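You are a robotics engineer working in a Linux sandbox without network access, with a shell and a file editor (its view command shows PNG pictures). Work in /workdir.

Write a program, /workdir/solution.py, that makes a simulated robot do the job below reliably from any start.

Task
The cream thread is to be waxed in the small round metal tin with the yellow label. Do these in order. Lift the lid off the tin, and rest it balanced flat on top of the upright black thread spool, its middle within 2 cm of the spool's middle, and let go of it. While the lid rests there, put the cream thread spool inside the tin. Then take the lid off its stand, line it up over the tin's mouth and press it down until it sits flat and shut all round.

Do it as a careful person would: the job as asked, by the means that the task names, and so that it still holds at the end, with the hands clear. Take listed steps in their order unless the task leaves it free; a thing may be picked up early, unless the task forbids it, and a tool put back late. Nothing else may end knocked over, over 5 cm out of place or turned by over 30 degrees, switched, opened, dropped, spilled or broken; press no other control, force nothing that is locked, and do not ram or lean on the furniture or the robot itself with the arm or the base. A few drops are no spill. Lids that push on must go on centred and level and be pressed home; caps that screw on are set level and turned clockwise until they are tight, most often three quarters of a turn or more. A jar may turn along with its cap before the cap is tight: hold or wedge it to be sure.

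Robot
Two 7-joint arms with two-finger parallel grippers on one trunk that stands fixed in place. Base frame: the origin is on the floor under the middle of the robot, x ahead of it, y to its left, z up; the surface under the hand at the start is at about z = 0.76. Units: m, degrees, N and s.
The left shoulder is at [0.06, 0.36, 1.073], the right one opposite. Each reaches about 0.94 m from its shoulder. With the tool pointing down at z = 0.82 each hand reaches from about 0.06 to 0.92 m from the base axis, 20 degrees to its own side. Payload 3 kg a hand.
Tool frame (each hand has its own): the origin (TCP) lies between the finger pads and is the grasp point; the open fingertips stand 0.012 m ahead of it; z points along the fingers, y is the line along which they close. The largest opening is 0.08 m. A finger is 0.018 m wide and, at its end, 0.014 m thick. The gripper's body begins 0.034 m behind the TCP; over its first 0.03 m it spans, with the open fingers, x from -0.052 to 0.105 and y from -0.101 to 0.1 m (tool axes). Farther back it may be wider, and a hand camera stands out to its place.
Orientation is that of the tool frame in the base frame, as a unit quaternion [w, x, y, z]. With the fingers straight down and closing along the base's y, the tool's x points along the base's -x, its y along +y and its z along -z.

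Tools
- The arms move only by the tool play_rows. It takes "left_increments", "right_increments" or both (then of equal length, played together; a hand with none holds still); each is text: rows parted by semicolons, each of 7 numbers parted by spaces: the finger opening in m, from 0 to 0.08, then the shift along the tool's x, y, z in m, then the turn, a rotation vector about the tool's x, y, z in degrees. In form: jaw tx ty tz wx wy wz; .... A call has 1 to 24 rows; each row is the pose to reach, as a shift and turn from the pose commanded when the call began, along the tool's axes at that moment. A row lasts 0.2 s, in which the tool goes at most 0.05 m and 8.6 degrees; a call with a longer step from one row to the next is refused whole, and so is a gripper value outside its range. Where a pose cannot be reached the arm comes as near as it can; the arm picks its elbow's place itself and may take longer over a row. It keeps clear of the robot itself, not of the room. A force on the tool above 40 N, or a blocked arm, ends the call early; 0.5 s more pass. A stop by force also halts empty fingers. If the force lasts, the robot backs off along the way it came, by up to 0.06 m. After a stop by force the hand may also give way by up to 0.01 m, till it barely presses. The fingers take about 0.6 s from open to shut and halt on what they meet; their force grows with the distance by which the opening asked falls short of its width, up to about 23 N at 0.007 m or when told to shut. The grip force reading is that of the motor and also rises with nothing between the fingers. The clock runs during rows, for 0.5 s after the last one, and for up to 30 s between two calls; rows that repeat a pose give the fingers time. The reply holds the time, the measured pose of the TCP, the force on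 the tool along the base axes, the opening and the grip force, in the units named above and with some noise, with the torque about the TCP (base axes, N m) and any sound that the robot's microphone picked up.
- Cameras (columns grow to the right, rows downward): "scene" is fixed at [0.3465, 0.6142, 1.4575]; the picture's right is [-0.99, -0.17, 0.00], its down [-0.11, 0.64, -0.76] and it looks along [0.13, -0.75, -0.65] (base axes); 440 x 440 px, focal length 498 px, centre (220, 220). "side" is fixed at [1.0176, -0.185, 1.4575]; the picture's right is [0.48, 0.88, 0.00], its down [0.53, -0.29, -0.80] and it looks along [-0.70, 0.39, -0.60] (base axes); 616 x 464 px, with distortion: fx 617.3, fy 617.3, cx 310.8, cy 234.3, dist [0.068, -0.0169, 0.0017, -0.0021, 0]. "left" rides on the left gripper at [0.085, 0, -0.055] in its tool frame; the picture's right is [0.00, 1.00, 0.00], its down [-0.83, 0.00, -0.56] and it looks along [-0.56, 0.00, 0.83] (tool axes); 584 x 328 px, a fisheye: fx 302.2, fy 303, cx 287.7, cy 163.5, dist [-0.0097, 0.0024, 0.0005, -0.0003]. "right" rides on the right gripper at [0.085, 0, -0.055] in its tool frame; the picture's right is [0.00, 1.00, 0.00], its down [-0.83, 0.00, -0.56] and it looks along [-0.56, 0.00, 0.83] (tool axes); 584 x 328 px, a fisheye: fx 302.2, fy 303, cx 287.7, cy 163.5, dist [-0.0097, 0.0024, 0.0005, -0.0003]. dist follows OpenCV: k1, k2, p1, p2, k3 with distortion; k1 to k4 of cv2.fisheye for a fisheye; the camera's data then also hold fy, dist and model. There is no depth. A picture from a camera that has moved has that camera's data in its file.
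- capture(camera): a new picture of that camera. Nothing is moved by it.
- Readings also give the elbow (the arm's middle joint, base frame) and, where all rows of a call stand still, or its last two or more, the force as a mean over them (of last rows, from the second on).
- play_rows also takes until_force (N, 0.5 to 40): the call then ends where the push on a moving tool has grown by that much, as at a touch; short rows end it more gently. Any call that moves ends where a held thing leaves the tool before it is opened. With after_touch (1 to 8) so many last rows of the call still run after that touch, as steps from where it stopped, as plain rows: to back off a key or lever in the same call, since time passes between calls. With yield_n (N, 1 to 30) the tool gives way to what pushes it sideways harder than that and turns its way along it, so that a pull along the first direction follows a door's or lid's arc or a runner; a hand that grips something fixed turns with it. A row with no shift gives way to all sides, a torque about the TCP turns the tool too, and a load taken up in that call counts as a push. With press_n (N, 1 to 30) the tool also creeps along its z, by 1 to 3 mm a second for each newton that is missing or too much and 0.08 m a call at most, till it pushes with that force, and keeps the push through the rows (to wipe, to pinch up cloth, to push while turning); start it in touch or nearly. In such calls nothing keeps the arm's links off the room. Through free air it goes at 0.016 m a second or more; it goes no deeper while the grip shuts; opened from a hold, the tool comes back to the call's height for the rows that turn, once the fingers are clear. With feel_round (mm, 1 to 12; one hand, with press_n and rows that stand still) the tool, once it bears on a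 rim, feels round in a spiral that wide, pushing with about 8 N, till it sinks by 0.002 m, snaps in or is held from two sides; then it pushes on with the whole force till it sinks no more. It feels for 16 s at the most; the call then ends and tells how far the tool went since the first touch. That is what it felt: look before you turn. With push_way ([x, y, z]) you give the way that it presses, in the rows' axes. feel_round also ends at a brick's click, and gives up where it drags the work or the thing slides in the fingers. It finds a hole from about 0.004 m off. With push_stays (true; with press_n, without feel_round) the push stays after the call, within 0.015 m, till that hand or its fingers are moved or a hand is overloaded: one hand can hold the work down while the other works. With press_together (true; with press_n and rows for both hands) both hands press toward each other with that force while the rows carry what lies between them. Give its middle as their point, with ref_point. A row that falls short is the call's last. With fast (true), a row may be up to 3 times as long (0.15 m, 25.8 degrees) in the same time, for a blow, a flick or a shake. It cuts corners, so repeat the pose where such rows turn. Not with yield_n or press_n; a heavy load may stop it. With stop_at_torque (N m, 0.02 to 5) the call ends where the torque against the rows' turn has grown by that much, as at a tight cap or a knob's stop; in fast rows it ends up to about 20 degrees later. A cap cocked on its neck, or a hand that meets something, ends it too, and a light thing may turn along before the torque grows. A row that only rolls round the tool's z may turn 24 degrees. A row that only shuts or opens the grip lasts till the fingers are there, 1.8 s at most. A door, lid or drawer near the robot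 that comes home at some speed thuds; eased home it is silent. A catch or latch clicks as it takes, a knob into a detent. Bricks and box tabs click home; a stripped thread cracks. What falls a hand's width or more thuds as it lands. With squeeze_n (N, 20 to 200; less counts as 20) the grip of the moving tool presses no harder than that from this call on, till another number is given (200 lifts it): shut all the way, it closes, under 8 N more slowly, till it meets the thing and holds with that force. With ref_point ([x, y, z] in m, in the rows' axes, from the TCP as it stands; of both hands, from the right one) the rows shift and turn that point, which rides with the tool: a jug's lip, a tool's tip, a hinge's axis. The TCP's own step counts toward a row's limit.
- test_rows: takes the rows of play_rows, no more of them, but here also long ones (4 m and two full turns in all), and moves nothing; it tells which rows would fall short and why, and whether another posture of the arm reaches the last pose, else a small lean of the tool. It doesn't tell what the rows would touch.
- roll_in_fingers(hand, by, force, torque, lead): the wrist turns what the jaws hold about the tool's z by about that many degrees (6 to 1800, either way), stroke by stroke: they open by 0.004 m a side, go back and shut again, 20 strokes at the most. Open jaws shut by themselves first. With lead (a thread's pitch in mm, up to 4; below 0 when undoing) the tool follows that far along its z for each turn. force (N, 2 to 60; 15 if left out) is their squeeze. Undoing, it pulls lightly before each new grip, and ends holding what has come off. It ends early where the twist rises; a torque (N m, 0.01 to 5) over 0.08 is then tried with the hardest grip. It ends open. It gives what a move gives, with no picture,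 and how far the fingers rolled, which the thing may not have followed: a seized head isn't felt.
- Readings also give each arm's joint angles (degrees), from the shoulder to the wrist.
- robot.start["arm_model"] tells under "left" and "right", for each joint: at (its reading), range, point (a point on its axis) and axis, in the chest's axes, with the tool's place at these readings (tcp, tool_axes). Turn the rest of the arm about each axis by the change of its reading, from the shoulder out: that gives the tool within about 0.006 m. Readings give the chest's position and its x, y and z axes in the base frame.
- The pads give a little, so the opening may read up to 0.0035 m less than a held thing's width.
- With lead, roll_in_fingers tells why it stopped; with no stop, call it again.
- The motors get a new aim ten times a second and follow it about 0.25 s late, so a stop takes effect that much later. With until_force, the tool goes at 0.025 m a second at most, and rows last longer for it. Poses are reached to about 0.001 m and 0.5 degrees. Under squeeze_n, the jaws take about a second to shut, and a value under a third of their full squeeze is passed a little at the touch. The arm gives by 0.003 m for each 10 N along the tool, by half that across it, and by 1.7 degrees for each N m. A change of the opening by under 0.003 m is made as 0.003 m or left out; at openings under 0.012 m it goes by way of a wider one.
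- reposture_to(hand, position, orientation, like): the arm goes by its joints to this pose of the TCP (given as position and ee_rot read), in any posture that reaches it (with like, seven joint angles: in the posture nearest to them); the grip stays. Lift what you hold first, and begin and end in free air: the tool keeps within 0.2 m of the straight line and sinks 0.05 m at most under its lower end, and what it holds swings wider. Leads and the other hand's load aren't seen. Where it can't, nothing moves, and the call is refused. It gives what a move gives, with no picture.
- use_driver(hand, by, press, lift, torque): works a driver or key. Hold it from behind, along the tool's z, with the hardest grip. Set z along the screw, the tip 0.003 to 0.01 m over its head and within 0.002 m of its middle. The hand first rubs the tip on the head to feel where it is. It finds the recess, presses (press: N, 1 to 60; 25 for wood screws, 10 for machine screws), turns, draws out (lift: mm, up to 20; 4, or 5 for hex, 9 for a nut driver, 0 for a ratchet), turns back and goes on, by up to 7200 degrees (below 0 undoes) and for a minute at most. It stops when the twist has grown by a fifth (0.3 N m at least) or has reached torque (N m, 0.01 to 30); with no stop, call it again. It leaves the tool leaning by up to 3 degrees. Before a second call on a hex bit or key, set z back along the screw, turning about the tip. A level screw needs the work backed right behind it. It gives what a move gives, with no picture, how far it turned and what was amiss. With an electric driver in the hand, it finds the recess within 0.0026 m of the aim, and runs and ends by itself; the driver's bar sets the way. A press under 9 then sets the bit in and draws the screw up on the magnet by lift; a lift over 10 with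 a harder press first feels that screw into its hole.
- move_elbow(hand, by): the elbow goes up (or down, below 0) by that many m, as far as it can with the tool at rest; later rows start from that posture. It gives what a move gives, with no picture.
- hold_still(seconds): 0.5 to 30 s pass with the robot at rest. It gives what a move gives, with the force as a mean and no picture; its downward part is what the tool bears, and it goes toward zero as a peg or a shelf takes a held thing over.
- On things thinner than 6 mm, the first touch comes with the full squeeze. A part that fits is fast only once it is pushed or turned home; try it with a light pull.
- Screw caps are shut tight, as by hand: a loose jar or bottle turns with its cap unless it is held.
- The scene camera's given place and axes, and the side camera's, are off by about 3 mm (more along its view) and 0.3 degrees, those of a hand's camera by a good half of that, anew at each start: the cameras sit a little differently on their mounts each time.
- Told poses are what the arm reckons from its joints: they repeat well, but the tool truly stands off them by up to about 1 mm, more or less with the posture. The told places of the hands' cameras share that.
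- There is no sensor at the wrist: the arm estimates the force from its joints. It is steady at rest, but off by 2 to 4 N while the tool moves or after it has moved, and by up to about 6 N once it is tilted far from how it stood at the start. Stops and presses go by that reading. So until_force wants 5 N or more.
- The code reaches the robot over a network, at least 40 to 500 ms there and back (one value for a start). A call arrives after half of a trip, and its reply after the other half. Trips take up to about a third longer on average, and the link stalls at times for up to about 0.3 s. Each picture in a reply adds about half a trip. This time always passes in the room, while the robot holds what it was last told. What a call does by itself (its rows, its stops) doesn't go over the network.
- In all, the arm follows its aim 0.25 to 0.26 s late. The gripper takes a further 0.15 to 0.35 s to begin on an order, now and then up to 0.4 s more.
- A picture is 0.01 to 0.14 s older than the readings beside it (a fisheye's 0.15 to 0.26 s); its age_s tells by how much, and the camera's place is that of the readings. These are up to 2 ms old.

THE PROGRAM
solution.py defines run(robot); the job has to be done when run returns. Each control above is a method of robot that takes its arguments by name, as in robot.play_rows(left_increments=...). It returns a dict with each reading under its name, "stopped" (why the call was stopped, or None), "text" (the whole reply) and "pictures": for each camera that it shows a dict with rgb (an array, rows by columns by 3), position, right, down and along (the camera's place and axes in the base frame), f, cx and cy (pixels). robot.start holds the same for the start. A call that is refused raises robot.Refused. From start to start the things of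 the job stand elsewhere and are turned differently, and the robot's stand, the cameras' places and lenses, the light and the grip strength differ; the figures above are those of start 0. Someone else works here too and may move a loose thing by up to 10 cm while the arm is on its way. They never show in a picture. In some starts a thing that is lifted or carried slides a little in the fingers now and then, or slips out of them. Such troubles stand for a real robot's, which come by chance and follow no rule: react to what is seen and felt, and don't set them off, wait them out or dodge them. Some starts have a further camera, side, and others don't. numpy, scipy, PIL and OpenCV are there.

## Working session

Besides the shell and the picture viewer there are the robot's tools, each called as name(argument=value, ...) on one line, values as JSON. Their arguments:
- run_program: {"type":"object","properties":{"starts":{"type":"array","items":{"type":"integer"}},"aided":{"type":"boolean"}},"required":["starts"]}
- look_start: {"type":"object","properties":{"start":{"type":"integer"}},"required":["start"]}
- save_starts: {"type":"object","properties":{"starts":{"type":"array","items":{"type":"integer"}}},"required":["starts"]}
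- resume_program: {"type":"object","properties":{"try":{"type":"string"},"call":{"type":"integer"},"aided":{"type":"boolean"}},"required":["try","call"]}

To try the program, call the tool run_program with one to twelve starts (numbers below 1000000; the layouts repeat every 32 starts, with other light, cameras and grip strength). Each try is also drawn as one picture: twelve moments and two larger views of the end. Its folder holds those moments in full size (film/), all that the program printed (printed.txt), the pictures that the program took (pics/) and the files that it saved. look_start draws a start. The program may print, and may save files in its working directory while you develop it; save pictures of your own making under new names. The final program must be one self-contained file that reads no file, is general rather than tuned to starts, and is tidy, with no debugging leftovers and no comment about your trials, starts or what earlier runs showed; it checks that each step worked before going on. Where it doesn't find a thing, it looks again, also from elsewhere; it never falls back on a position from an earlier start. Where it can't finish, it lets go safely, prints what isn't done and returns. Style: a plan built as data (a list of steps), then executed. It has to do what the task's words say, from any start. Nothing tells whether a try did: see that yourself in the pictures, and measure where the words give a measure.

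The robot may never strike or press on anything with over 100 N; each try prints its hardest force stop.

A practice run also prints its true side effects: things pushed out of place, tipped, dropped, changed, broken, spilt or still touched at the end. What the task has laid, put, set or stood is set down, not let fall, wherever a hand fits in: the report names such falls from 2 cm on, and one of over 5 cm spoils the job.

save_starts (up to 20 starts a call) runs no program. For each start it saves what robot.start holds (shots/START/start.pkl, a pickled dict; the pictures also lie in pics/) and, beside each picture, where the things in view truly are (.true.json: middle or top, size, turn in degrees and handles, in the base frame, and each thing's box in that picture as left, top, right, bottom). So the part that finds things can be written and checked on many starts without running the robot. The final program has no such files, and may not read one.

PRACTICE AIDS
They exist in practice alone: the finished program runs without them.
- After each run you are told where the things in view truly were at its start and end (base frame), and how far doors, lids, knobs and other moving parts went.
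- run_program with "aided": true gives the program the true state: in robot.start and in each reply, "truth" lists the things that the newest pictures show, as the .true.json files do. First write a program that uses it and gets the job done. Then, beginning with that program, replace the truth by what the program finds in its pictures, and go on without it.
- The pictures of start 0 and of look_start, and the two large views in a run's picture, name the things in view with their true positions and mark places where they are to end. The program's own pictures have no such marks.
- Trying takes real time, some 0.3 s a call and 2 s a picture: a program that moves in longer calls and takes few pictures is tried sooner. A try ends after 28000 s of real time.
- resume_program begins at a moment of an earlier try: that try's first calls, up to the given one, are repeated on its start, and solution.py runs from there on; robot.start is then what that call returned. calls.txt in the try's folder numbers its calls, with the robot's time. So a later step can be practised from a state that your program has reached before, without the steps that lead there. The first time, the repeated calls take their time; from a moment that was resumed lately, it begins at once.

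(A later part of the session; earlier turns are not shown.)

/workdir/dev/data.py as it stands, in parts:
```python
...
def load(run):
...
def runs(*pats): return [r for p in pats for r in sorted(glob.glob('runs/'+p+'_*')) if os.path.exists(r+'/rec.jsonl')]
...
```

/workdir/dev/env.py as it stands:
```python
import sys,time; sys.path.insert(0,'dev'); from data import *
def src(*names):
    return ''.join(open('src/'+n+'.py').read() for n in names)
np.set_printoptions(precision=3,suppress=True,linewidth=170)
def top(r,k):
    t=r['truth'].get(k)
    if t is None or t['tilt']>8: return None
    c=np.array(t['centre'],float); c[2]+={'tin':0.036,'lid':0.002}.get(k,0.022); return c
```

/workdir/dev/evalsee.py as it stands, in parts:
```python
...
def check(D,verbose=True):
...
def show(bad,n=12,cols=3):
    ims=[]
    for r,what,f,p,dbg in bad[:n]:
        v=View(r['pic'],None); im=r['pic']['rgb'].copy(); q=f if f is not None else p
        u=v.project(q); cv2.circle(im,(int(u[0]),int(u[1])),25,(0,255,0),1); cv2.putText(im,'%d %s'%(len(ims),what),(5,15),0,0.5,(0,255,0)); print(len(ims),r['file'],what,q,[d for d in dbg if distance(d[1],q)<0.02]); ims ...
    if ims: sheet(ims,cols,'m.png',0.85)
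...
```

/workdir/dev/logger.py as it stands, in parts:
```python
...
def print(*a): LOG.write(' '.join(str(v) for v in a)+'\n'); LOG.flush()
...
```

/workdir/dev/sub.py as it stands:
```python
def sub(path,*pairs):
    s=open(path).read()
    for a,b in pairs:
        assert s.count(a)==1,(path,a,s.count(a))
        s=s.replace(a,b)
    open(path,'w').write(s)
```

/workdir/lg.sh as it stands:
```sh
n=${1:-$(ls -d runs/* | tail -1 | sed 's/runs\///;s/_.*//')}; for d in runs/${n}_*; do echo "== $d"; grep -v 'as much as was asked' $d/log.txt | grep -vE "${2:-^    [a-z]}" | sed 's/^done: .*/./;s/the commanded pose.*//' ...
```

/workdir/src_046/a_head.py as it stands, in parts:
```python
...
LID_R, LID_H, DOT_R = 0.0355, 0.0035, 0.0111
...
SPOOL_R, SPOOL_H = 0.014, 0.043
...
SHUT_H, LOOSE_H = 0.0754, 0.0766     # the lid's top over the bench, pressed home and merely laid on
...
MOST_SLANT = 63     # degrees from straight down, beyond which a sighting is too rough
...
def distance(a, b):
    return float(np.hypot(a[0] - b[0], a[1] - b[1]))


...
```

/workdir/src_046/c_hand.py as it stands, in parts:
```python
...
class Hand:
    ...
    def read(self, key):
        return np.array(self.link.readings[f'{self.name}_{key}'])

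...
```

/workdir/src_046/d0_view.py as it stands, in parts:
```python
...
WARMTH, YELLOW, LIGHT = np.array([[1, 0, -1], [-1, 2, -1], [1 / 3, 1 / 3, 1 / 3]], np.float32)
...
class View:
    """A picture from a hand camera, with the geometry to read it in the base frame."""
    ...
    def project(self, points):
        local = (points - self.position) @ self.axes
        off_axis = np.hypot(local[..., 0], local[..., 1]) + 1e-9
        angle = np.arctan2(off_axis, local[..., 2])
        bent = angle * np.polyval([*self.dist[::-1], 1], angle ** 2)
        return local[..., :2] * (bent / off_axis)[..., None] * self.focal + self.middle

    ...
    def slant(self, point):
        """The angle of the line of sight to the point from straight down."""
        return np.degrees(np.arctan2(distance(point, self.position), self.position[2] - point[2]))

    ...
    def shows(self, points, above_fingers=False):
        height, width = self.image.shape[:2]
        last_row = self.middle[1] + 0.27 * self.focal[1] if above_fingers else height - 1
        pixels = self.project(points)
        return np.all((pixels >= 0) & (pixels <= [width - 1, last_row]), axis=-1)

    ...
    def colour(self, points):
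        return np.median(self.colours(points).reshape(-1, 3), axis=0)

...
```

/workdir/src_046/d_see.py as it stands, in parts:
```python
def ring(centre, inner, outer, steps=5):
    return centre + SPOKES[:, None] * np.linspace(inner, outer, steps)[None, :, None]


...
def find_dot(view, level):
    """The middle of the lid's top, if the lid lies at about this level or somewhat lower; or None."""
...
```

```bash
cd /workdir && cat src/d_see.py; cat dev/pics.py; ls runs | tail -20
```

```text
def ring(centre, inner, outer, steps=5):
    return centre + SPOKES[:, None] * np.linspace(inner, outer, steps)[None, :, None]


def around(chart, inner, outer):
    """The mean of a chart over a ring around each of its points."""
    offsets = GRID * np.arange(-int(outer / GRID), int(outer / GRID) + 1)
    radii = np.hypot(*np.meshgrid(offsets, offsets))
    kernel = np.float32((radii >= inner) & (radii <= outer))
    return cv2.filter2D(np.float32(chart), -1, kernel / kernel.sum())


def peaks(view, points, score, least, count):
    """The best few local peaks of a score over a chart."""
    found = (score > least) & (score == cv2.dilate(score, np.ones((15, 15))))
    ranked = points[found][np.argsort(-score[found])]
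    return [point for point in ranked if view.slant(point) < 72][:count]


def fit_circle(points, radii, centre, slack, stiffness=1e-5):
    """Centre and scale of the circles of these radii that most points lie on, and how many points do."""
    def misses(guess):
        return np.r_[np.hypot(*(points[:, :2] - guess[:2]).T) - guess[2] * radii, 0.0]

    def cost(guess):
        return np.r_[np.arctan(misses(guess) / width) * width, stiffness * (guess[2] - 1)]

    guess = np.r_[centre[:2], 1.0]
    for width in (4 * slack, slack):
        guess = least_squares(cost, guess, x_scale=[0.001, 0.001, 0.05]).x
    return at(guess, centre[2]), guess[2], np.sum(np.abs(misses(guess)[:-1]) < slack)


def measure_dot(view, centre):
    """The middle of the lid's yellow dot near this point, its height told by its size; or None."""
    for reach in (0.006, 0.005, 0.002):
        points, sharp = view.edge(centre, DOT_R, reach, WARMTH + YELLOW, 0.15)
        centre, scale, count = fit_circle(points[sharp], DOT_R, centre, view.blur(centre))
        if not 0.5 < scale < 2:
            return None
        centre = view.position + (centre - view.position) / scale
    contrast = view.colour(ring(centre, 0, 0.007)) - view.colours(ring(centre, 0.014, 0.028))
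    least, usual, most = np.percentile(contrast @ WARMTH, [8, 50, 92])
    yellow = np.median(contrast @ YELLOW)
    if np.linalg.norm(centre - view.position) < 0.26:   # close by, the shape is proof enough even in glare
        return centre if count >= 44 and usual > 0.2 and 0.1 < yellow < 0.8 else None
    return centre if count >= 44 and least > 0.2 and most - least < 0.6 and 0.25 < yellow < 0.8 else None


def measure_mouth(view, centre):
    """The middle of the open tin's mouth near this point, from its near lip and its far rim; or None."""
    near = SPOKES @ heading(bearing(view.position - centre))
    for reach in (0.005, 0.003, 0.0015):
        lip, on_lip = view.edge(centre + LIP_Z * UP, LIP_R, reach, WARMTH, 0.12)
        rim, on_rim = view.edge(centre + RIM_Z * UP, RIM_R, reach, -WARMTH, 0.08)
        lip, rim = lip[on_lip & (near > -0.1)], rim[on_rim & (near < 0.4)]
        radii = np.repeat([LIP_R, RIM_R], [len(lip), len(rim)])
        centre, _, count = fit_circle(np.vstack([lip, rim]), radii, centre, view.blur(centre), stiffness=0.3)
    wax = view.colour(ring(centre, 0.012, 0.024)) - view.colour(ring(centre, 0.031, 0.035))
    return centre if count >= 36 and wax @ WARMTH > 0.25 and wax @ YELLOW > 0.18 else None


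def measure_spool(view, centre):
    """The name and the middle of the top of an upright spool near this point; or None."""
    pale = (view.wood - view.colour(ring(centre, 0.006, 0.011))) @ WARMTH > 0.25
    for reach in (0.004, 0.002) if pale else ():
        points, sharp = view.edge(centre, SPOOL_R, reach, LIGHT - WARMTH, 0.12)
        centre, scale, count = fit_circle(points[sharp], SPOOL_R, centre, view.blur(centre))
    if pale and (count < 44 or not 0.92 < scale < 1.12):
        return None
    toward, top = bearing(view.position - centre), ring(centre, 0.006, 0.011)
    side = np.array([[centre + 0.011 * heading(toward + turn) - depth * UP for turn in range(-24, 25, 12)]
                     for depth in np.linspace(0.018, 0.027, 5)])
    flange = view.colour(top)
    thread = view.colour(side) - flange
    hole = np.percentile((view.colours(ring(centre, 0, 0.002)) - flange) @ LIGHT, 20)
    if hole > -0.25 or not 15 < view.slant(centre) < MOST_SLANT or not view.shows(side, True).all():
        return None
    depth = thread @ LIGHT + 0.5 * hole
    if not pale:
        even = np.ptp(np.percentile(view.colours(top) @ LIGHT, [5, 95])) < 0.4
        return ('brown', centre) if even and depth < -1.5 and thread @ LIGHT < -0.8 else None
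    if depth < -2.12:
        return 'black', centre
    return ('cream', centre) if thread @ YELLOW > 0.02 else None


def measure_lying_spool(view, centre):
    """The middle and the heading of a pale spool that lies on its side near this point, by its outline; or None."""
    rims = np.vstack([SPOOL_R * SPOKES[::2] + end * SPOOL_H / 2 * UP for end in (-1, 1)])

    def misses(guess):
        solid = at(guess, centre[2]) + Rotation.from_euler('ZY', [guess[2], 90], degrees=True).apply(rims)
        normals = Rotation.from_euler('z', guess[2], degrees=True).apply(SPOKES).T
        outline = np.max(view.on_level(solid, centre[2]) @ normals, axis=0)
        return np.arctan(np.max(points @ normals - outline, axis=1) / slack)

    slack, guesses = 0.001 + view.blur(centre), [np.r_[centre[:2], yaw] for yaw in (0, 60, 120)]
    for _ in range(2):
        points, sharp = view.edge(centre, 0.026, 0.015, -WARMTH, 0.15)
        points = points[sharp]
        if len(points) < 40:
            return None
        fits = [least_squares(misses, guess, x_scale=[0.001, 0.001, 5], max_nfev=25) for guess in guesses]
        fit = min(fits, key=lambda fit: fit.cost)
        centre, guesses = at(fit.x, centre[2]), [fit.x]
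    thread = view.colours(ring(centre, 0, 0.008)) - view.colour(ring(centre, 0.032, 0.04))
    if np.sum(np.abs(fit.fun) < np.pi / 4) < 44 or np.percentile(thread @ LIGHT, 20) < 0.25:
        return None
    return (centre, fit.x[2]) if view.shows(ring(centre, 0.03, 0.03, 1), above_fingers=True).all() else None


def fit_lid(view, centre, table, radius, tone, step, tilts):
    """The middle and the axes of a disc on the lid whose outline is seen near this point; or None.

    The lid either lies flat at any height, or touches the bench with about one of these tilts (rotation vectors).
    """
    def pose(guess):
        if len(guess) == 3:
            return guess, np.eye(3)
        turn = Rotation.from_rotvec([*guess[2:], 0]).as_matrix()
        return at(guess, table + LID_H / 2 + LID_R * np.hypot(*turn[2, :2])), turn

    def misses(guess):
        middle, turn = pose(guess)
        outline = np.max(view.on_level(middle + radius * SPOKES @ turn.T, centre[2]) @ SPOKES.T, axis=0)
        return np.arctan(np.max(points @ SPOKES.T - outline, axis=1) / slack)

    guesses = [centre] + [np.r_[centre[:2], turn[:2]] for turn in tilts]
    for reach, slack in ((0.006 + radius / 6, 0.002), (0.008, view.blur(centre))):
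        points, sharp = view.edge(centre, radius, reach, tone, step)
        points = points[sharp]
        if len(points) < 40:
            return None
        fits = [least_squares(misses, guess, x_scale=[0.001, 0.001] + ([0.003] if len(guess) == 3 else [0.05, 0.05]),
                              max_nfev=20) for guess in guesses]
        best, guesses = min(fits, key=lambda fit: fit.cost * len(fit.x)), [fit.x for fit in fits]
        centre = view.on_level(pose(best.x)[0], centre[2])
    return pose(best.x) if np.sum(np.abs(best.fun) < np.pi / 4) >= 42 else None


def lid_colours(view, middle, turn):
    """The colours of the lid's dot and of its surroundings, less that of its face."""
    dot, face, beyond = (view.colours(middle + ring(0, *radii) @ turn.T).reshape(-1, 3)
                         for radii in ((0, 0.007), (0.015, 0.026), (0.04, 0.046)))
    return np.median(dot, axis=0) - np.median(face, axis=0), beyond - np.median(face, axis=0)


def find_fallen_lid(view, table):
    """The middle of a lid that lies low, either way up, and its top's normal; or None. It shows as a grey disc."""
    points, colours = view.chart(table + 0.01)
    grey = np.clip((view.wood - colours) @ WARMTH, 0, 0.7)
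    for point in peaks(view, points, around(grey, 0.018, 0.03) - around(grey, 0.037, 0.044), 0.15, 4):
        pose = view.slant(point) < 55 and fit_lid(view, point, table, FACE_R, -WARMTH, 0.12, 0.25 * SPOKES[::15])
        if pose and tilt(pose[1][:, 2]) < 35 and -0.01 < pose[0][2] - table < 0.032:
            dot, beyond = lid_colours(view, *pose)
            if np.percentile(beyond @ WARMTH, 30) > 0.2:
                middle = view.on_level(pose[0], table + LID_H) if pose[0][2] < table + 0.008 else pose[0] + 0.002 * UP
                return middle, pose[1][:, 2] * (1 if dot @ YELLOW > 0.15 else -1)
    return None


def find_leaning_lid(view, table, spool):
    """The middle of a lid that leans on this spool, and its top's normal; or None. Only its dot stands out then."""
    points, colours = view.chart(table + 0.03)
    yellow = np.clip((colours - view.wood) @ YELLOW, -0.1, 0.4) * ((colours - view.wood) @ LIGHT > -0.5)
    near = np.linalg.norm(points[..., :2] - spool[:2], axis=2) < 0.045
    for point in peaks(view, points, near * (around(yellow, 0, 0.005) - around(yellow, 0.014, 0.02)), 0.15, 2):
        away = bearing(point - spool)
        pose = fit_lid(view, point, table, DOT_R, YELLOW + (WARMTH + LIGHT) / 2, 0.05, [heading(away + 90)])
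        if pose and tilt(pose[1][:, 2]) > 35 and pose[1][:, 2] @ heading(away) > 0.5:
            if 0.2 < lid_colours(view, *pose)[0] @ YELLOW < 0.6:
                return pose[0], pose[1][:, 2]
    return None


def find_lying_spool(view, table):
    points, colours = view.chart(table + SPOOL_R)
    score = np.minimum(*(around(tone, 0, 0.013) - around(tone, 0.029, 0.037)
                         for tone in (colours @ -WARMTH, colours @ LIGHT / 2)))
    spools = (measure_lying_spool(view, point) for point in peaks(view, points, score, 0.15, 8))
    return next(filter(None, spools), None)


def find_spools(view, table):
    points, colours = view.chart(table + SPOOL_H)
    light, warmth = colours @ LIGHT, np.minimum(colours @ WARMTH, view.wood @ WARMTH)
    flange = around(light, 0.005, 0.011)
    uneven = np.sqrt(np.maximum(around(light ** 2, 0.005, 0.011) - flange ** 2, 0))
    holed = np.minimum(flange - around(light, 0, 0.002), 0.6) - 2 * uneven
    pale = np.maximum(around(warmth, 0.017, 0.022) - around(warmth, 0.005, 0.011), 0)
    spools = filter(None, [measure_spool(view, point) for point in peaks(view, points, holed + pale, 0.15, 8)])
    return dict(sorted(spools, key=lambda spool: -distance(spool[1], view.position)))


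def find_dot(view, level):
    """The middle of the lid's top, if the lid lies at about this level or somewhat lower; or None."""
    points, colours = view.chart(level)
    waxy = colours @ (WARMTH + YELLOW)
    score = around(waxy, 0, 0.007) - around(waxy, 0.015, 0.023)
    dots = (measure_dot(view, point) for point in peaks(view, points, score, 0.3, 5))
    return next((dot for dot in dots if dot is not None), None)


def find_mouth(view, table):
    points, colours = view.chart(table + TIN_H)
    waxy = colours @ (WARMTH + YELLOW)
    score = around(waxy, 0.012, 0.025) - around(waxy, 0.031, 0.036)
    mouths = (measure_mouth(view, point) for point in peaks(view, points, score, 0.3, 3))
    return next((mouth for mouth in mouths if mouth is not None), None)


def find_things(view, table, lid_fast):
    """The middles of the tops of the job's things that stand in the view, by name."""
    def plain(point):
        return point is not None and view.slant(point) < MOST_SLANT and view.shows(point, above_fingers=True)

    things = find_spools(view, table)
    dot, mouth = find_dot(view, table + SPOOL_H + 0.01), find_mouth(view, table)
    if plain(dot):
        levels = table + np.array([LID_H, SPOOL_H + LID_H, SHUT_H if lid_fast else LOOSE_H])
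        level = min(levels, key=lambda z: abs(z - dot[2]))
        if abs(dot[2] - level) < 0.015:
            things['lid'] = view.on_level(dot, level)
    if plain(mouth):
        things['tin'] = mouth
    return things


def fit_mount(sightings):
    """The correction of the camera's place that makes the sightings (view, point) of one thing agree."""
    sights = [(point - view.position) @ view.axes for view, point in sightings]
    level = sightings[0][1][2]

    def misses(mount):
        points = []
        for (view, _), sight in zip(sightings, sights):
            view.remount(mount)
            points.append(view.on_level(view.position + view.axes @ sight, level))
        return np.r_[(points - np.mean(points, axis=0)).ravel() / 0.0003, mount / MOUNT_DOUBT]

    return least_squares(misses, np.zeros(6), loss='soft_l1', f_scale=2, x_scale=MOUNT_DOUBT).x
exec(open('dev/env.py').read()); exec(src('a_head','d0_view','d_see'))
ims=[]
for spec in sys.argv[1:]:
  run,a,b=spec.split(':')
  for r in [r for r in load('runs/'+run) if float(a)<=r['t']<=float(b)]:
    v=View(r['pic'],None if r.get('mount') is None else np.array(r['mount'])); f=find_things(v,.76,r['fast']); im=r['pic']['rgb'].copy()
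    if 'cream' not in f:
        l=find_lying_spool(v,.76)
        if l: f['lying']=l[0]
    for k,p in f.items():
        u=v.project(p); cv2.putText(im,k,(int(u[0])+8,int(u[1])),0,0.45,(0,255,0))
    cv2.putText(im,'%.0f %s %s'%(r['t'],os.path.basename(r['file']),r['tags'][-2]if len(r['tags'])>1 else ''),(5,15),0,0.5,(0,255,255)); ims.append(im)
    print('%.0f'%r['t'],r['file'][5:],list(f),{k:round(v.slant(np.array(t['centre']))) for k,t in r['truth'].items()})
sheet(ims[:12],3,'m.png',0.85)
043_start20
043_start21
043_start22
043_start23
043_start24
043_start25
043_start26
043_start27
043_start28
043_start29
043_start30
043_start31
045_start20
045_start27
046_start2
046_start20
046_start21
046_start26
046_start27
046_start52
```

```bash
cd /workdir && sh lg.sh 046 | head -40; for s in 20 26; do echo == $s; grep -n -B6 -A3 "no longer" runs/046_start$s/log.txt | cut -c1-200 | head -40; done
```

```text
== runs/046_start2
. . . . . . . 

== runs/046_start20
. . rest the lid on the black spool: the black is no longer where it was . . . . . 

== runs/046_start21
. . . . . . . 

== runs/046_start26
find and gauge the tin: the lid is no longer where it was . . . . . . . 

== runs/046_start27
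. . . . . . . 

== runs/046_start52
. . . put the cream spool in the tin: the cream spool is not in the grip put the cream spool in the tin: the cream is no longer where it was . . . . 

== 20
28-    set_jaw ((0.0,), 0.069, ['pop'])
29-    held: grip [6.0642 0.     8.3362] seen None true (array([ 6.4, -1. ,  8.5]), 0)
30-    sight l tin [ 0.2419 -0.0889  0.8312] err [-1.1  0.1]
31-    held: grip [6.0642 0.     8.3362] seen None true (array([ 7.3, -1.3,  7.1]), 1)
32-    held: grip [6.0642 0.     8.3362] seen None true (array([ 6.8, -1.4,  7.3]), 1)
33-    held: grip [6.0642 0.     8.3362] seen None true (array([ 6.5, -0.6,  7.3]), 1)
34:rest the lid on the black spool: the black is no longer where it was
35-    touch None
36-    set_jaw ((0.08,), 0.08, ['pop'])
37-    look_for (('lid', 'tin', 'black'), [])
== 26
1-    look_for (('lid', 'tin', 'black', 'cream'), [])
2-    look_for (('lid', 'tin'), [])
3-    reach ('left', [((0, 34), 18)], 't=17')
4:find and gauge the tin: the lid is no longer where it was
5-    look_for (('lid', 'tin', 'black', 'cream'), [])
6-    look_for (('lid', 'tin'), [])
7-    reach ('left', [((0, 0), 6)], 't=54')
```

```bash
cd /workdir && sed -n 20,60p runs/046_start20/log.txt | cut -c1-220; python dev/pics.py 046_start26:17:40; cp m.png m2.png; python - <<'E'
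exec(open('dev/env.py').read())
for r in load('runs/046_start20'): print('%.0f'%r['t'], r['tags'][-3:])
E
```

```text
    set_jaw ((0.0,), 0.0686, ['pop'])
    set_jaw ((0.08,), 0.0794, ['pop'])
    set_jaw ((0.08,), 0.08, ['pop'])
done: pull the lid loose
    look_for (('lid', 'tin', 'black'), [])
    reach ('left', [((0, 25), 25), ((90, 25), 39)], 't=118')
    sight l lid [ 0.2428 -0.0885  0.8368] err [-0.2  0.5]
    sight l lid [ 0.2428 -0.0883  0.8368] err [-0.2  0.7]
    set_jaw ((0.0,), 0.069, ['pop'])
    held: grip [6.0642 0.     8.3362] seen None true (array([ 6.4, -1. ,  8.5]), 0)
    sight l tin [ 0.2419 -0.0889  0.8312] err [-1.1  0.1]
    held: grip [6.0642 0.     8.3362] seen None true (array([ 7.3, -1.3,  7.1]), 1)
    held: grip [6.0642 0.     8.3362] seen None true (array([ 6.8, -1.4,  7.3]), 1)
    held: grip [6.0642 0.     8.3362] seen None true (array([ 6.5, -0.6,  7.3]), 1)
rest the lid on the black spool: the black is no longer where it was
    touch None
    set_jaw ((0.08,), 0.08, ['pop'])
    look_for (('lid', 'tin', 'black'), [])
    reach ('left', [((0, 25), 6), ((0, 25), 16)], 't=191')
    sight l lid [ 0.2434 -0.0895  0.8368] err [1.4 0.5]
    sight l lid [ 0.2434 -0.0893  0.8368] err [1.4 0.7]
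    set_jaw ((0.0,), 0.0688, ['pop'])
    held: grip [-5.7525  0.      8.1505] seen [-5.107  -0.1401  7.5125] true (array([-4.9, -1. ,  9.1]), 0)
    sight l tin [ 0.2432 -0.0903  0.8312] err [ 1.2 -0.3]
    held: grip [-5.107  -0.1401  7.5125] seen [-4.672   0.0373  7.4705] true (array([-4.9,  0.2,  9.1]), 0)
    sight l black [0.3757 0.2071 0.8032] err [0.7 0.1]
    touch 0.8021
    set_jaw ((0.08,), 0.0798, ['pop'])
    sight l lid [0.3763 0.2062 0.8067] err [1.3 0.2]
done: rest the lid on the black spool
    look_for (('tin', 'black', 'lid'), [])
    look_for (('cream',), [])
    reach ('left', [((0, 0), 6), ((0, 0), 14)], 't=237')
    sight l cream [ 0.4558 -0.144   0.8032] err [0.8 0. ]
    sight l cream [ 0.4563 -0.1437  0.8032] err [1.3 0.3]
    set_jaw ((0.0,), 0.027, ['pop'])
    sight l tin [ 0.2428 -0.0901  0.8312] err [ 0.8 -0.1]
    set_jaw ((0.031,), 0.031, ['pop'])
    set_jaw ((0.0,), 0.0, ['pop'])
done: put the cream spool in the tin
    look_for (('lid', 'tin', 'black'), [])
17 046_start26/pics/016_left.png ['lid'] {'tin': 54, 'lid': 58, 'black': 33, 'cream': 39}
22 046_start26/pics/020_left.png [] {'tin': 78, 'lid': 81, 'black': 64, 'cream': 74}
24 046_start26/pics/024_left.png [] {'tin': 77, 'lid': 80, 'black': 62, 'cream': 73}
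29 046_start26/pics/029_left.png [] {'tin': 76, 'lid': 79, 'black': 61, 'cream': 72}
34 046_start26/pics/035_left.png [] {'tin': 74, 'lid': 77, 'black': 58, 'cream': 70}
39 046_start26/pics/040_left.png [] {'tin': 73, 'lid': 76, 'black': 52, 'cream': 69}
7 ['g', 'search', 'gauge_tin']
12 ['g', 'search', 'gauge_tin']
16 ['g', 'search', 'gauge_tin']
23 ['approach', 'over_lid', 'gauge_tin']
26 ['approach', 'over_lid', 'gauge_tin']
39 ['approach', 'over_lid', 'loosen_lid']
42 ['approach', 'over_lid', 'loosen_lid']
45 ['approach', 'over_lid', 'loosen_lid']
48 ['approach', 'over_lid', 'loosen_lid']
52 ['approach', 'over_lid', 'loosen_lid']
54 ['approach', 'over_lid', 'loosen_lid']
58 ['approach', 'over_lid', 'loosen_lid']
69 ['g', '_sight', 'loosen_lid']
72 ['g', '_sight', 'loosen_lid']
76 ['g', '_sight', 'loosen_lid']
131 ['grip_lid', 'take_lid', 'rest_lid']
134 ['grip_lid', 'take_lid', 'rest_lid']
146 ['_sight', 'take_lid', 'rest_lid']
150 ['g', '_sight', 'rest_lid']
153 ['g', '_sight', 'rest_lid']
156 ['g', '_sight', 'rest_lid']
176 ['search', 'level_lid', 'rest_lid']
182 ['search', 'level_lid', 'rest_lid']
187 ['search', 'level_lid', 'rest_lid']
191 ['search', 'level_lid', 'rest_lid']
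206 ['grip_lid', 'take_lid', 'rest_lid']
209 ['grip_lid', 'take_lid', 'rest_lid']
221 ['_sight', 'take_lid', 'rest_lid']
225 ['g', '_sight', 'rest_lid']
237 ['g', '_sight', 'rest_lid']
244 ['approach', 'lower_spool', 'load_tin']
246 ['approach', 'lower_spool', 'load_tin']
258 ['_sight', 'lower_spool', 'load_tin']
283 ['grip_lid', 'take_lid', 'lay_lid']
286 ['grip_lid', 'take_lid', 'lay_lid']
298 ['g', '_sight', 'lay_lid']
308 ['g', '_sight', 'lay_lid']
318 ['approach', 'over_lid', 'press_lid']
321 ['approach', 'over_lid', 'press_lid']
```

View /workdir/m2.png

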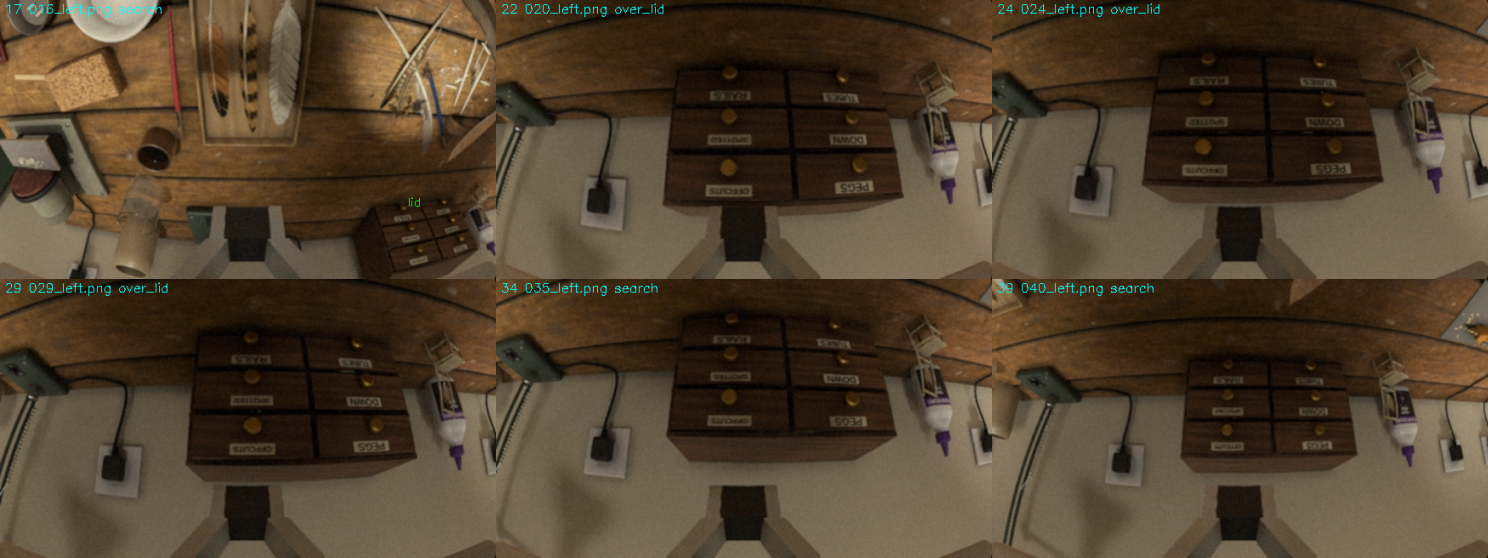

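```bash
cd /workdir && python dev/pics.py 046_start20:145:160 046_start20:220:226; cat dev/env.py; ls dev; cat dev/evalpar.py | head -60
```

```text
146 046_start20/pics/127_left.png ['tin'] {'tin': 46, 'lid': 75, 'black': 76, 'cream': 69}
150 046_start20/pics/130_left.png [] {'tin': 66, 'lid': 75, 'black': 47, 'cream': 69, 'brown': 62}
153 046_start20/pics/134_left.png ['brown'] {'tin': 60, 'lid': 75, 'black': 45, 'cream': 66, 'brown': 58}
156 046_start20/pics/138_left.png ['brown', 'black'] {'tin': 62, 'lid': 75, 'black': 41, 'cream': 65, 'brown': 57}
221 046_start20/pics/183_left.png ['tin'] {'tin': 23, 'lid': 29, 'black': 66, 'cream': 50}
225 046_start20/pics/186_left.png ['brown', 'black'] {'tin': 60, 'lid': 29, 'black': 15, 'cream': 61, 'brown': 39}
import sys,time; sys.path.insert(0,'dev'); from data import *
def src(*names):
    return ''.join(open('src/'+n+'.py').read() for n in names)
np.set_printoptions(precision=3,suppress=True,linewidth=170)
def top(r,k):
    t=r['truth'].get(k)
    if t is None or t['tilt']>8: return None
    c=np.array(t['centre'],float); c[2]+={'tin':0.036,'lid':0.002}.get(k,0.022); return c
data.py
dotdbg.py
dotf.py
dotz.py
e1.py
e10.py
e11.py
e12.py
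e13.py
e14.py
e2.py
e3.py
e4.py
e5.py
e6.py
e7.py
e8.py
e9.py
env.py
evalfallen.py
evallie.py
evalnames.py
evalpar.py
evalsee.py
fallen.py
falltest.py
feas.py
feat.py
heldeval.py
holdtest.py
inject.py
kin.py
lib0.py
lib1.py
liedbg.py
logger.py
mkinject.py
model0.py
mouthdbg.py
mouthfit.py
pics.py
plantest.py
showfallen.py
stat.py
stub.py
sub.py
tumb.py
why.py
x0.py
x1.py
x2.py
x3.py
x30.py
x4.py
x5.py
x6.py
x7.py
import sys; A=sys.argv; __name__='x'
exec(open('dev/evalsee.py').read())
from multiprocessing import get_context
def one(x):
    import io,contextlib
    with contextlib.redirect_stdout(io.StringIO()): return check(load(x))
import __main__; __main__.one=one; one.__module__='__main__'
with get_context('fork').Pool(os.cpu_count()) as P: bad=[b for l in P.map(one,runs(*A[1].split(','))) for b in l]
print(collections.Counter(b[1] for b in bad))
import re
sel=[b for b in bad if re.search(A[2],b[1]+' '+'/'.join(b[0]['tags']))]
show(sel[int(A[3]) if len(A)>3 else 0:])
```

View /workdir/m.png

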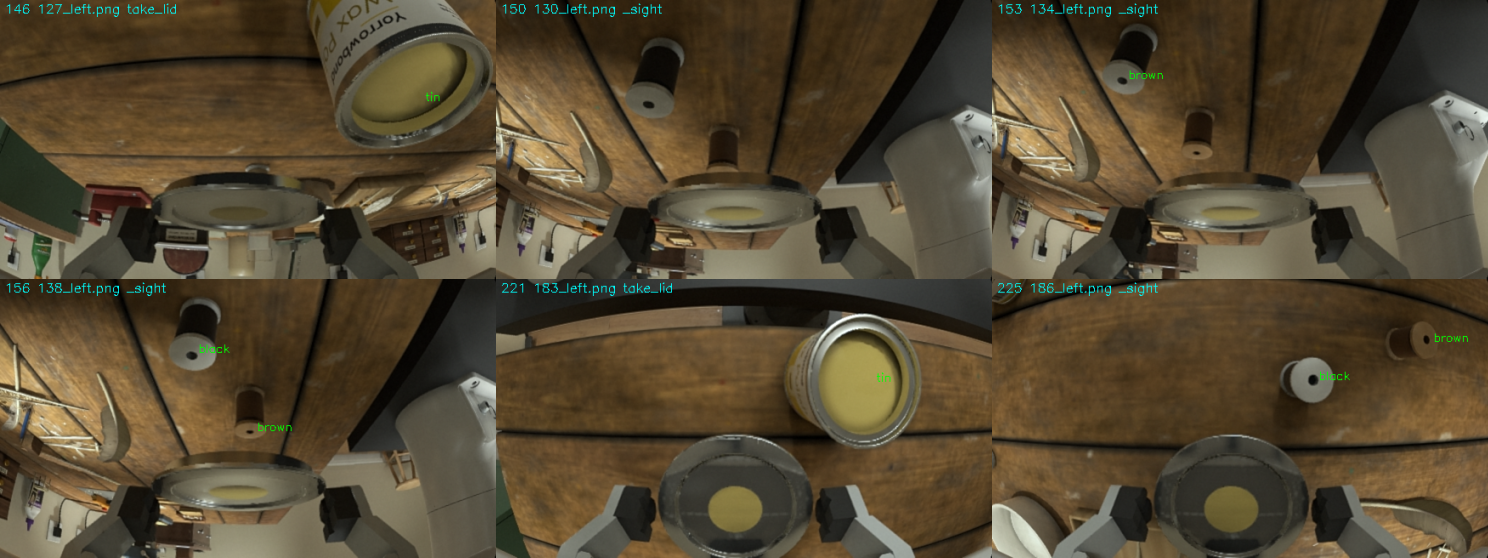

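```bash
cd /workdir && cat dev/data.py dev/evalsee.py; nproc; ls runs | sed 's/_.*//' | sort | uniq -c | tail -22
```

```text
import json,glob,os,cv2,numpy as np
def load(run):
    recs=[json.loads(l) for l in open(run+'/rec.jsonl')]
    files=sorted((f for f in glob.glob(run+'/pics/*.json') if not os.path.basename(f).startswith('000_') and not f.endswith(('true.json','scene.json','side.json'))),key=lambda f:int(os.path.basename(f).split('_')[0]))
    out=[]
    for r,f in zip(recs,files):
        p=json.load(open(f)); 
        assert np.allclose(p['position'],r['cam'],atol=2e-4),(f,)
        p['rgb']=cv2.imread(f[:-5]+'.png')[...,::-1].copy(); r['file']=f[:-5]+'.png'; r['pic']=p; r['run']=os.path.basename(run); out.append(r)
    return out
def runs(*pats): return [r for p in pats for r in sorted(glob.glob('runs/'+p+'_*')) if os.path.exists(r+'/rec.jsonl')]
def sheet(ims,cols,out,scale=1):
    ims=[cv2.resize(i,None,fx=scale,fy=scale,interpolation=cv2.INTER_AREA if scale<1 else cv2.INTER_CUBIC) for i in ims]
    h=max(i.shape[0] for i in ims); w=max(i.shape[1] for i in ims); rows=(len(ims)+cols-1)//cols
    S=np.zeros((rows*h,cols*w,3),np.uint8)
    for k,i in enumerate(ims): S[k//cols*h:k//cols*h+i.shape[0],k%cols*w:k%cols*w+i.shape[1]]=np.clip(np.nan_to_num(i),0,255)
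    cv2.imwrite(out,S[...,::-1])
exec(open('dev/env.py').read()); exec(src('a_head','d0_view','d_see'))
import collections
DBG=[]
def check(D,verbose=True):
    E=collections.defaultdict(list); T=[]; bad=[]
    for r in D:
        v=View(r['pic'],None if r.get('mount') is None else np.array(r['mount'])); DBG.clear(); t=time.time(); f=find_things(v,0.76,r.get('fast',True)); f.pop(r['carry'],None); f.update({'tin':at(f['lid'],.831)} if 'lid' in f and f['lid'][2]>.831 else {}); T.append(time.time()-t)
        l=top(r,'lid'); tin=top(r,'tin')
        for k in ('lid','tin','black','cream','brown'):
            p=top(r,k); vis=False
            if p is not None:
                u=v.project(p); vis=25<u[0]<559 and 25<u[1]<235 and distance(p,v.position)<0.45 and v.slant(p)<60
                if k=='black' and l is not None and distance(l,p)<0.04: vis=False
                if k=='cream' and tin is not None and distance(tin,p)<0.03: vis=False
                if r['carry'] and k in('lid','cream') and distance(p,r['pos'])<0.02: vis=False
            if k in f and not (k=='brown' and p is None):
                if p is None or distance(p,f[k])>0.012 or abs(p[2]-f[k][2])>0.01: bad.append((r,'FALSE '+k,f[k],p,list(DBG)))
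                else: E[k].append(f[k]-p)
            elif vis: bad.append((r,'miss '+k,None,p,list(DBG)))
    print('time',np.mean(T),np.max(T))
    for k,e in E.items(): e=np.array(e)*1000; print(k,len(e),'mean',e.mean(0),'sd',e.std(0),'max',np.abs(e).max(0))
    print(collections.Counter(b[1] for b in bad))
    return bad
def show(bad,n=12,cols=3):
    ims=[]
    for r,what,f,p,dbg in bad[:n]:
        v=View(r['pic'],None); im=r['pic']['rgb'].copy(); q=f if f is not None else p
        u=v.project(q); cv2.circle(im,(int(u[0]),int(u[1])),25,(0,255,0),1); cv2.putText(im,'%d %s'%(len(ims),what),(5,15),0,0.5,(0,255,0)); print(len(ims),r['file'],what,q,[d for d in dbg if distance(d[1],q)<0.02]); ims.append(im)
    if ims: sheet(ims,cols,'m.png',0.85)
if __name__=='__main__':
    D=[r for x in runs(*sys.argv[1].split(',')) for r in load(x)]
    bad=check(D); pat=sys.argv[2] if len(sys.argv)>2 else ''
    show([b for b in bad if pat in b[1]])
2
      6 024
      1 025
      1 026
      1 027
      4 028
      2 029
     12 030
     10 031
     10 032
      7 033
     12 034
     10 035
     12 036
     12 037
     12 038
     12 039
     12 040
     12 041
     12 042
     12 043
      2 045
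      6 046
```

```bash
cd /workdir && cat > /tmp/feat2.py <<'E'
exec(open('dev/env.py').read()); exec(src('a_head','d0_view','d_see'))
import pickle
from multiprocessing import get_context
def one(x):
    out=[]
    try: D=load(x)
    except Exception as e: return out
    for r in D:
        if not r.get('truth'): continue
        v=View(r['pic'],None if r.get('mount') is None else np.array(r['mount']))
        # dot
        dot=find_dot(v,.76+SPOOL_H+0.01)
        l=top(r,'lid')
        if dot is not None and v.slant(dot)<MOST_SLANT and v.shows(dot,above_fingers=True) and not r['carry']=='lid':
            lv=min(.76+np.array([LID_H,SPOOL_H+LID_H,SHUT_H]),key=lambda z:abs(z-dot[2]))
            if abs(lv-dot[2])<0.015:
                face=v.colour(ring(dot,0.015,0.026)); d=v.colour(ring(dot,0,0.007))
                tl=r['truth'].get('lid')
                true= tl is not None and distance(tl['centre'],dot)<0.02
                out.append(('dot',r['file'],true,v.slant(dot),np.linalg.norm(dot-v.position),(v.wood-face)@WARMTH,(face-v.wood)@LIGHT,(d-v.wood)@LIGHT,(d-face)@WARMTH,(d-face)@YELLOW,(d-v.wood)@YELLOW,(d-v.wood)@WARMTH,*dot))
        for k in ('black','cream','brown'):
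            p=top(r,k)
            if p is None: continue
            if k=='black' and l is not None and distance(l,p)<0.04: continue
            tin=top(r,'tin')
            if k=='cream' and (r['carry']=='cream' or tin is not None and distance(tin,p)<0.03): continue
            u=v.project(p)
            if not(25<u[0]<559 and 25<u[1]<235 and distance(p,v.position)<0.45 and 15<v.slant(p)<60): continue
            fl=v.colour(ring(p,0.006,0.011))
            loc=v.colour(ring(p,0.02,0.05))
            out.append((k,r['file'],(v.wood-fl)@WARMTH,(loc-fl)@WARMTH,(fl-v.wood)@LIGHT,v.slant(p),bool(r['carry'])))
    return out
import __main__; __main__.one=one
with get_context('fork').Pool(2) as P: R=[b for l in P.map(one,runs('036','039','040','042','045','046'),1) for b in l]
pickle.dump(R,open('/tmp/feat2.pkl','wb'))
E
time python /tmp/feat2.py && python - <<'E'
import pickle,numpy as np
np.set_printoptions(precision=2,suppress=True,linewidth=170)
R=pickle.load(open('/tmp/feat2.pkl','rb'))
T=np.array([r[3:] for r in R if r[0]=='dot' and r[2]]); print(len(T))
print('slant dist woodface_w face_l dot_l df_w df_y dw_y dw_w')
for q in (0,0.5,2,10,50,90,98,99.5,100): print(q,np.percentile(T,q,axis=0))
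far=T[T[:,1]>0.26]; print('far',len(far))
for q in (0,2,10,50,90,98,100): print(q,np.percentile(far,q,axis=0))
for r in R:
    if r[0]=='dot' and not r[2]: print(r[1][5:],np.array(r[3:]))
for k in ('black','cream','brown'):
    T=np.array([r[2:6] for r in R if r[0]==k]); print(k,len(T))
    for q in (0,0.5,2,10,50,90,98,99.5,100): print('  ',q,np.percentile(T,q,axis=0))
E
```

```text
1369
slant dist woodface_w face_l dot_l df_w df_y dw_y dw_w
0 [ 3.6   0.1   0.15 -0.22 -0.24  0.43  0.22  0.08 -0.26  0.24 -0.23  0.76]
0.5 [16.22  0.11  0.23 -0.16 -0.13  0.45  0.28  0.15 -0.14  0.24 -0.23  0.8 ]
2 [16.81  0.11  0.28 -0.08 -0.08  0.47  0.31  0.19 -0.1   0.24 -0.21  0.8 ]
10 [21.52  0.13  0.37  0.02  0.08  0.49  0.35  0.24 -0.05  0.28 -0.18  0.81]
50 [36.95  0.17  0.47  0.2   0.31  0.52  0.37  0.28  0.05  0.42 -0.07  0.83]
90 [46.51  0.24  0.56  0.44  0.59  0.56  0.4   0.32  0.16  0.66  0.14  0.84]
98 [53.49  0.33  0.64  0.83  0.72  0.59  0.42  0.37  0.25  0.71  0.22  0.84]
99.5 [60.16  0.39  0.69  1.12  0.8   0.62  0.43  0.42  0.32  0.85  0.27  0.84]
100 [62.68  0.42  0.74  1.22  0.9   0.79  0.45  0.45  0.38  0.85  0.28  0.85]
far 95
0 [15.86  0.26  0.28 -0.17 -0.12  0.45  0.27  0.17 -0.16  0.24 -0.23  0.76]
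2 [18.87  0.26  0.31 -0.15 -0.05  0.46  0.33  0.24 -0.12  0.24 -0.23  0.76]
10 [30.2   0.27  0.38  0.04  0.1   0.48  0.35  0.26 -0.08  0.29 -0.21  0.8 ]
50 [42.57  0.3   0.5   0.21  0.49  0.51  0.38  0.29  0.02  0.42 -0.08  0.83]
90 [58.5   0.37  0.6   0.46  0.74  0.56  0.4   0.32  0.12  0.71  0.15  0.84]
98 [60.61  0.4   0.66  0.6   0.87  0.58  0.41  0.37  0.21  0.82  0.21  0.84]
100 [61.66  0.42  0.74  1.01  0.9   0.61  0.45  0.43  0.23  0.85  0.22  0.85]
046_start26/pics/016_left.png [62.48  0.63 -0.29 -1.15 -1.18  0.66  0.51  0.48  0.95  0.96  0.42  0.75]
black 469
   0 [ 0.06  0.4   0.12 16.85]
   0.5 [ 0.16  0.44  0.12 21.25]
   2 [ 0.31  0.49  0.18 24.66]
   10 [ 0.45  0.61  0.3  31.24]
   50 [ 0.55  0.74  0.51 46.45]
   90 [ 0.63  0.82  0.69 55.2 ]
   98 [ 0.67  0.86  0.8  59.16]
   99.5 [ 0.69  0.89  0.83 59.49]
   100 [ 0.76  0.91  0.94 59.88]
cream 783
   0 [ 0.23  0.25  0.07 15.18]
   0.5 [ 0.41  0.42  0.21 19.45]
   2 [ 0.46  0.52  0.45 21.24]
   10 [ 0.53  0.59  0.55 23.06]
   50 [ 0.63  0.69  0.9  42.47]
   90 [ 0.7   0.75  1.1  52.77]
   98 [ 0.74  0.79  1.17 58.03]
   99.5 [ 0.76  0.84  1.22 58.87]
   100 [ 0.79  0.92  1.27 59.49]
brown 226
   0 [-0.17 -0.1  -0.18 17.59]
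   0.5 [-0.16 -0.08 -0.17 19.34]
   2 [-0.14 -0.04 -0.14 24.72]
   10 [-0.08  0.02 -0.04 32.27]
   50 [ 0.    0.11  0.17 46.78]
   90 [ 0.08  0.18  0.41 57.91]
   98 [ 0.12  0.21  0.48 59.11]
   99.5 [ 0.15  0.24  0.51 59.21]
   100 [ 0.16  0.31  0.51 59.34]
real	1m38.310s
user	2m53.445s
sys	0m8.475s
```

```bash
cd /workdir && time python dev/evalpar.py 039,040,042,046 ZZZ | tail -3
python - <<'E'
exec(open('dev/sub.py').read())
sub('src/d_see.py',
("""    pale = (view.wood - view.colour(ring(centre, 0.006, 0.011))) @ WARMTH > 0.25
""","""    wood = max(view.wood @ WARMTH, view.colour(ring(centre, 0.02, 0.05)) @ WARMTH - 0.1)
    pale = wood - view.colour(ring(centre, 0.006, 0.011)) @ WARMTH > 0.25
"""),
("""    return centre if count >= 44 and least > 0.2 and most - least < 0.6 and 0.25 < yellow < 0.8 else None
""","""    on_grey = (view.wood - view.colour(ring(centre, 0.014, 0.028))) @ WARMTH > 0.05
    return centre if count >= 44 and on_grey and least > 0.2 and most - least < 0.6 and 0.25 < yellow < 0.8 else None
"""))
E
time python dev/evalpar.py 039,040,042,046 FALSE | tail -14
```

```text
Counter({'FALSE tin': 23, 'miss black': 19, 'miss cream': 14, 'miss tin': 11, 'FALSE brown': 6, 'miss lid': 5, 'miss brown': 4, 'FALSE lid': 1})
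Counter({'FALSE tin': 23, 'miss black': 14, 'miss cream': 14, 'miss tin': 8, 'miss brown': 4, 'miss lid': 2, 'FALSE cream': 1})
0 runs/039_start97/pics/131_left.png FALSE tin [ 0.391 -0.234  0.831] []
1 runs/039_start97/pics/136_left.png FALSE tin [ 0.389 -0.234  0.831] []
2 runs/039_start97/pics/140_left.png FALSE tin [ 0.391 -0.233  0.831] []
3 runs/039_start97/pics/144_left.png FALSE tin [ 0.391 -0.232  0.831] []
4 runs/039_start97/pics/166_left.png FALSE tin [ 0.391 -0.233  0.831] []
5 runs/039_start97/pics/171_left.png FALSE tin [ 0.389 -0.231  0.831] []
6 runs/039_start97/pics/175_left.png FALSE tin [ 0.391 -0.234  0.831] []
7 runs/039_start97/pics/179_left.png FALSE tin [ 0.39  -0.235  0.831] []
8 runs/039_start97/pics/203_left.png FALSE tin [ 0.39  -0.234  0.831] []
9 runs/039_start97/pics/208_left.png FALSE tin [ 0.388 -0.235  0.831] []
10 runs/039_start97/pics/212_left.png FALSE tin [ 0.391 -0.232  0.831] []
11 runs/039_start97/pics/215_left.png FALSE tin [ 0.391 -0.232  0.831] []
real	4m24.688s
user	7m40.597s
sys	0m11.171s

real	4m25.536s
user	7m42.624s
sys	0m9.841s
```

```bash
cd /workdir && cat > /tmp/ev3.py <<'E'
import sys; __name__='x'
exec(open('dev/evalsee.py').read())
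from multiprocessing import get_context
def one(x):
    import io,contextlib
    with contextlib.redirect_stdout(io.StringIO()): return [b for b in check(load(x)) if 'FALSE' in b[1]]
import __main__; __main__.one=one; one.__module__='__main__'
with get_context('fork').Pool(2) as P: bad=[b for l in P.map(one,runs('039','040','042','046'),1) for b in l]
for b in bad:
    if b[1]!='FALSE tin' or '039_start97' not in b[0]['file']: print(b[0]['file'],b[1],b[2],b[3],b[0]['truth'].get(b[1][6:]))
b=[b for b in bad if b[1]=='FALSE tin'][0]; print(b[0]['truth'])
show([b for b in bad if b[1]!='FALSE tin']+[b],cols=2)
E
python /tmp/ev3.py
```

```text
runs/046_start26/pics/040_left.png FALSE cream [0.941 0.522 0.803] [ 0.395 -0.104  0.803] {'centre': [0.395, -0.104, 0.781], 'tilt': 0, 'yaw': -91.0, 'box': None, 'foot_top_z': [0.76, 0.803]}
{'tin': {'centre': [0.38, -0.211, 0.795], 'tilt': 0, 'yaw': -99.0, 'box': None, 'foot_top_z': [0.76, 0.831]}, 'lid': {'centre': [0.393, -0.234, 0.833], 'tilt': 0, 'yaw': -101.0, 'box': None, 'foot_top_z': [0.831, 0.834]}, 'black': {'centre': [0.357, 0.024, 0.781], 'tilt': 0, 'yaw': 55.0, 'box': None, 'foot_top_z': [0.76, 0.803]}, 'cream': {'centre': [0.45, -0.117, 0.781], 'tilt': 0, 'yaw': 77.0, 'box': None, 'foot_top_z': [0.76, 0.803]}}
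0 runs/046_start26/pics/040_left.png FALSE cream [0.941 0.522 0.803] []
1 runs/039_start97/pics/131_left.png FALSE tin [ 0.391 -0.234  0.831] []
```

View /workdir/m.png

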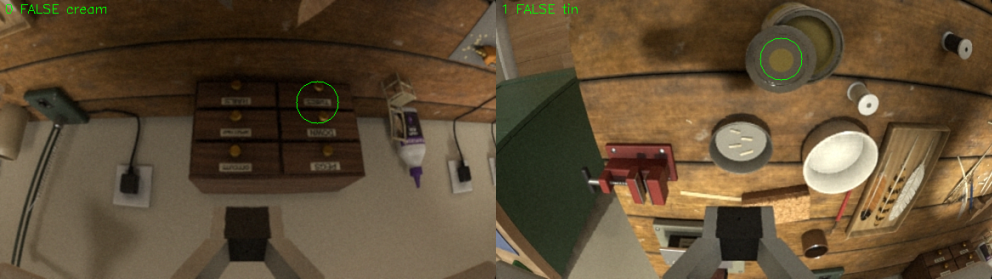

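```bash
cd /workdir && python - <<'E'
import json,glob,numpy as np
m={}
for f in glob.glob('runs/0[34]*/rec.jsonl'):
    for l in open(f):
        r=json.loads(l)
        for k,t in (r.get('truth') or {}).items():
            c=t['centre']
            if c[2]>0.7: m.setdefault(k,[]).append((np.hypot(*c[:2]),c[0],c[1]))
for k,v in m.items(): v=np.array(v); print(k,v.min(0),v.max(0))
E
```

```text
tin [ 0.2575034  0.242     -0.224    ] [0.71151177 0.707      0.209     ]
lid [ 0.2283528  0.199     -0.312    ] [0.87198911 0.864      0.303     ]
black [0.35680807 0.352      0.024     ] [0.85255381 0.848      0.305     ]
cream [ 0.25656383  0.241      -0.312     ] [0.89186602 0.88       0.54      ]
brown [0.42201896 0.34       0.25      ] [0.8286133 0.79      0.351    ]
```

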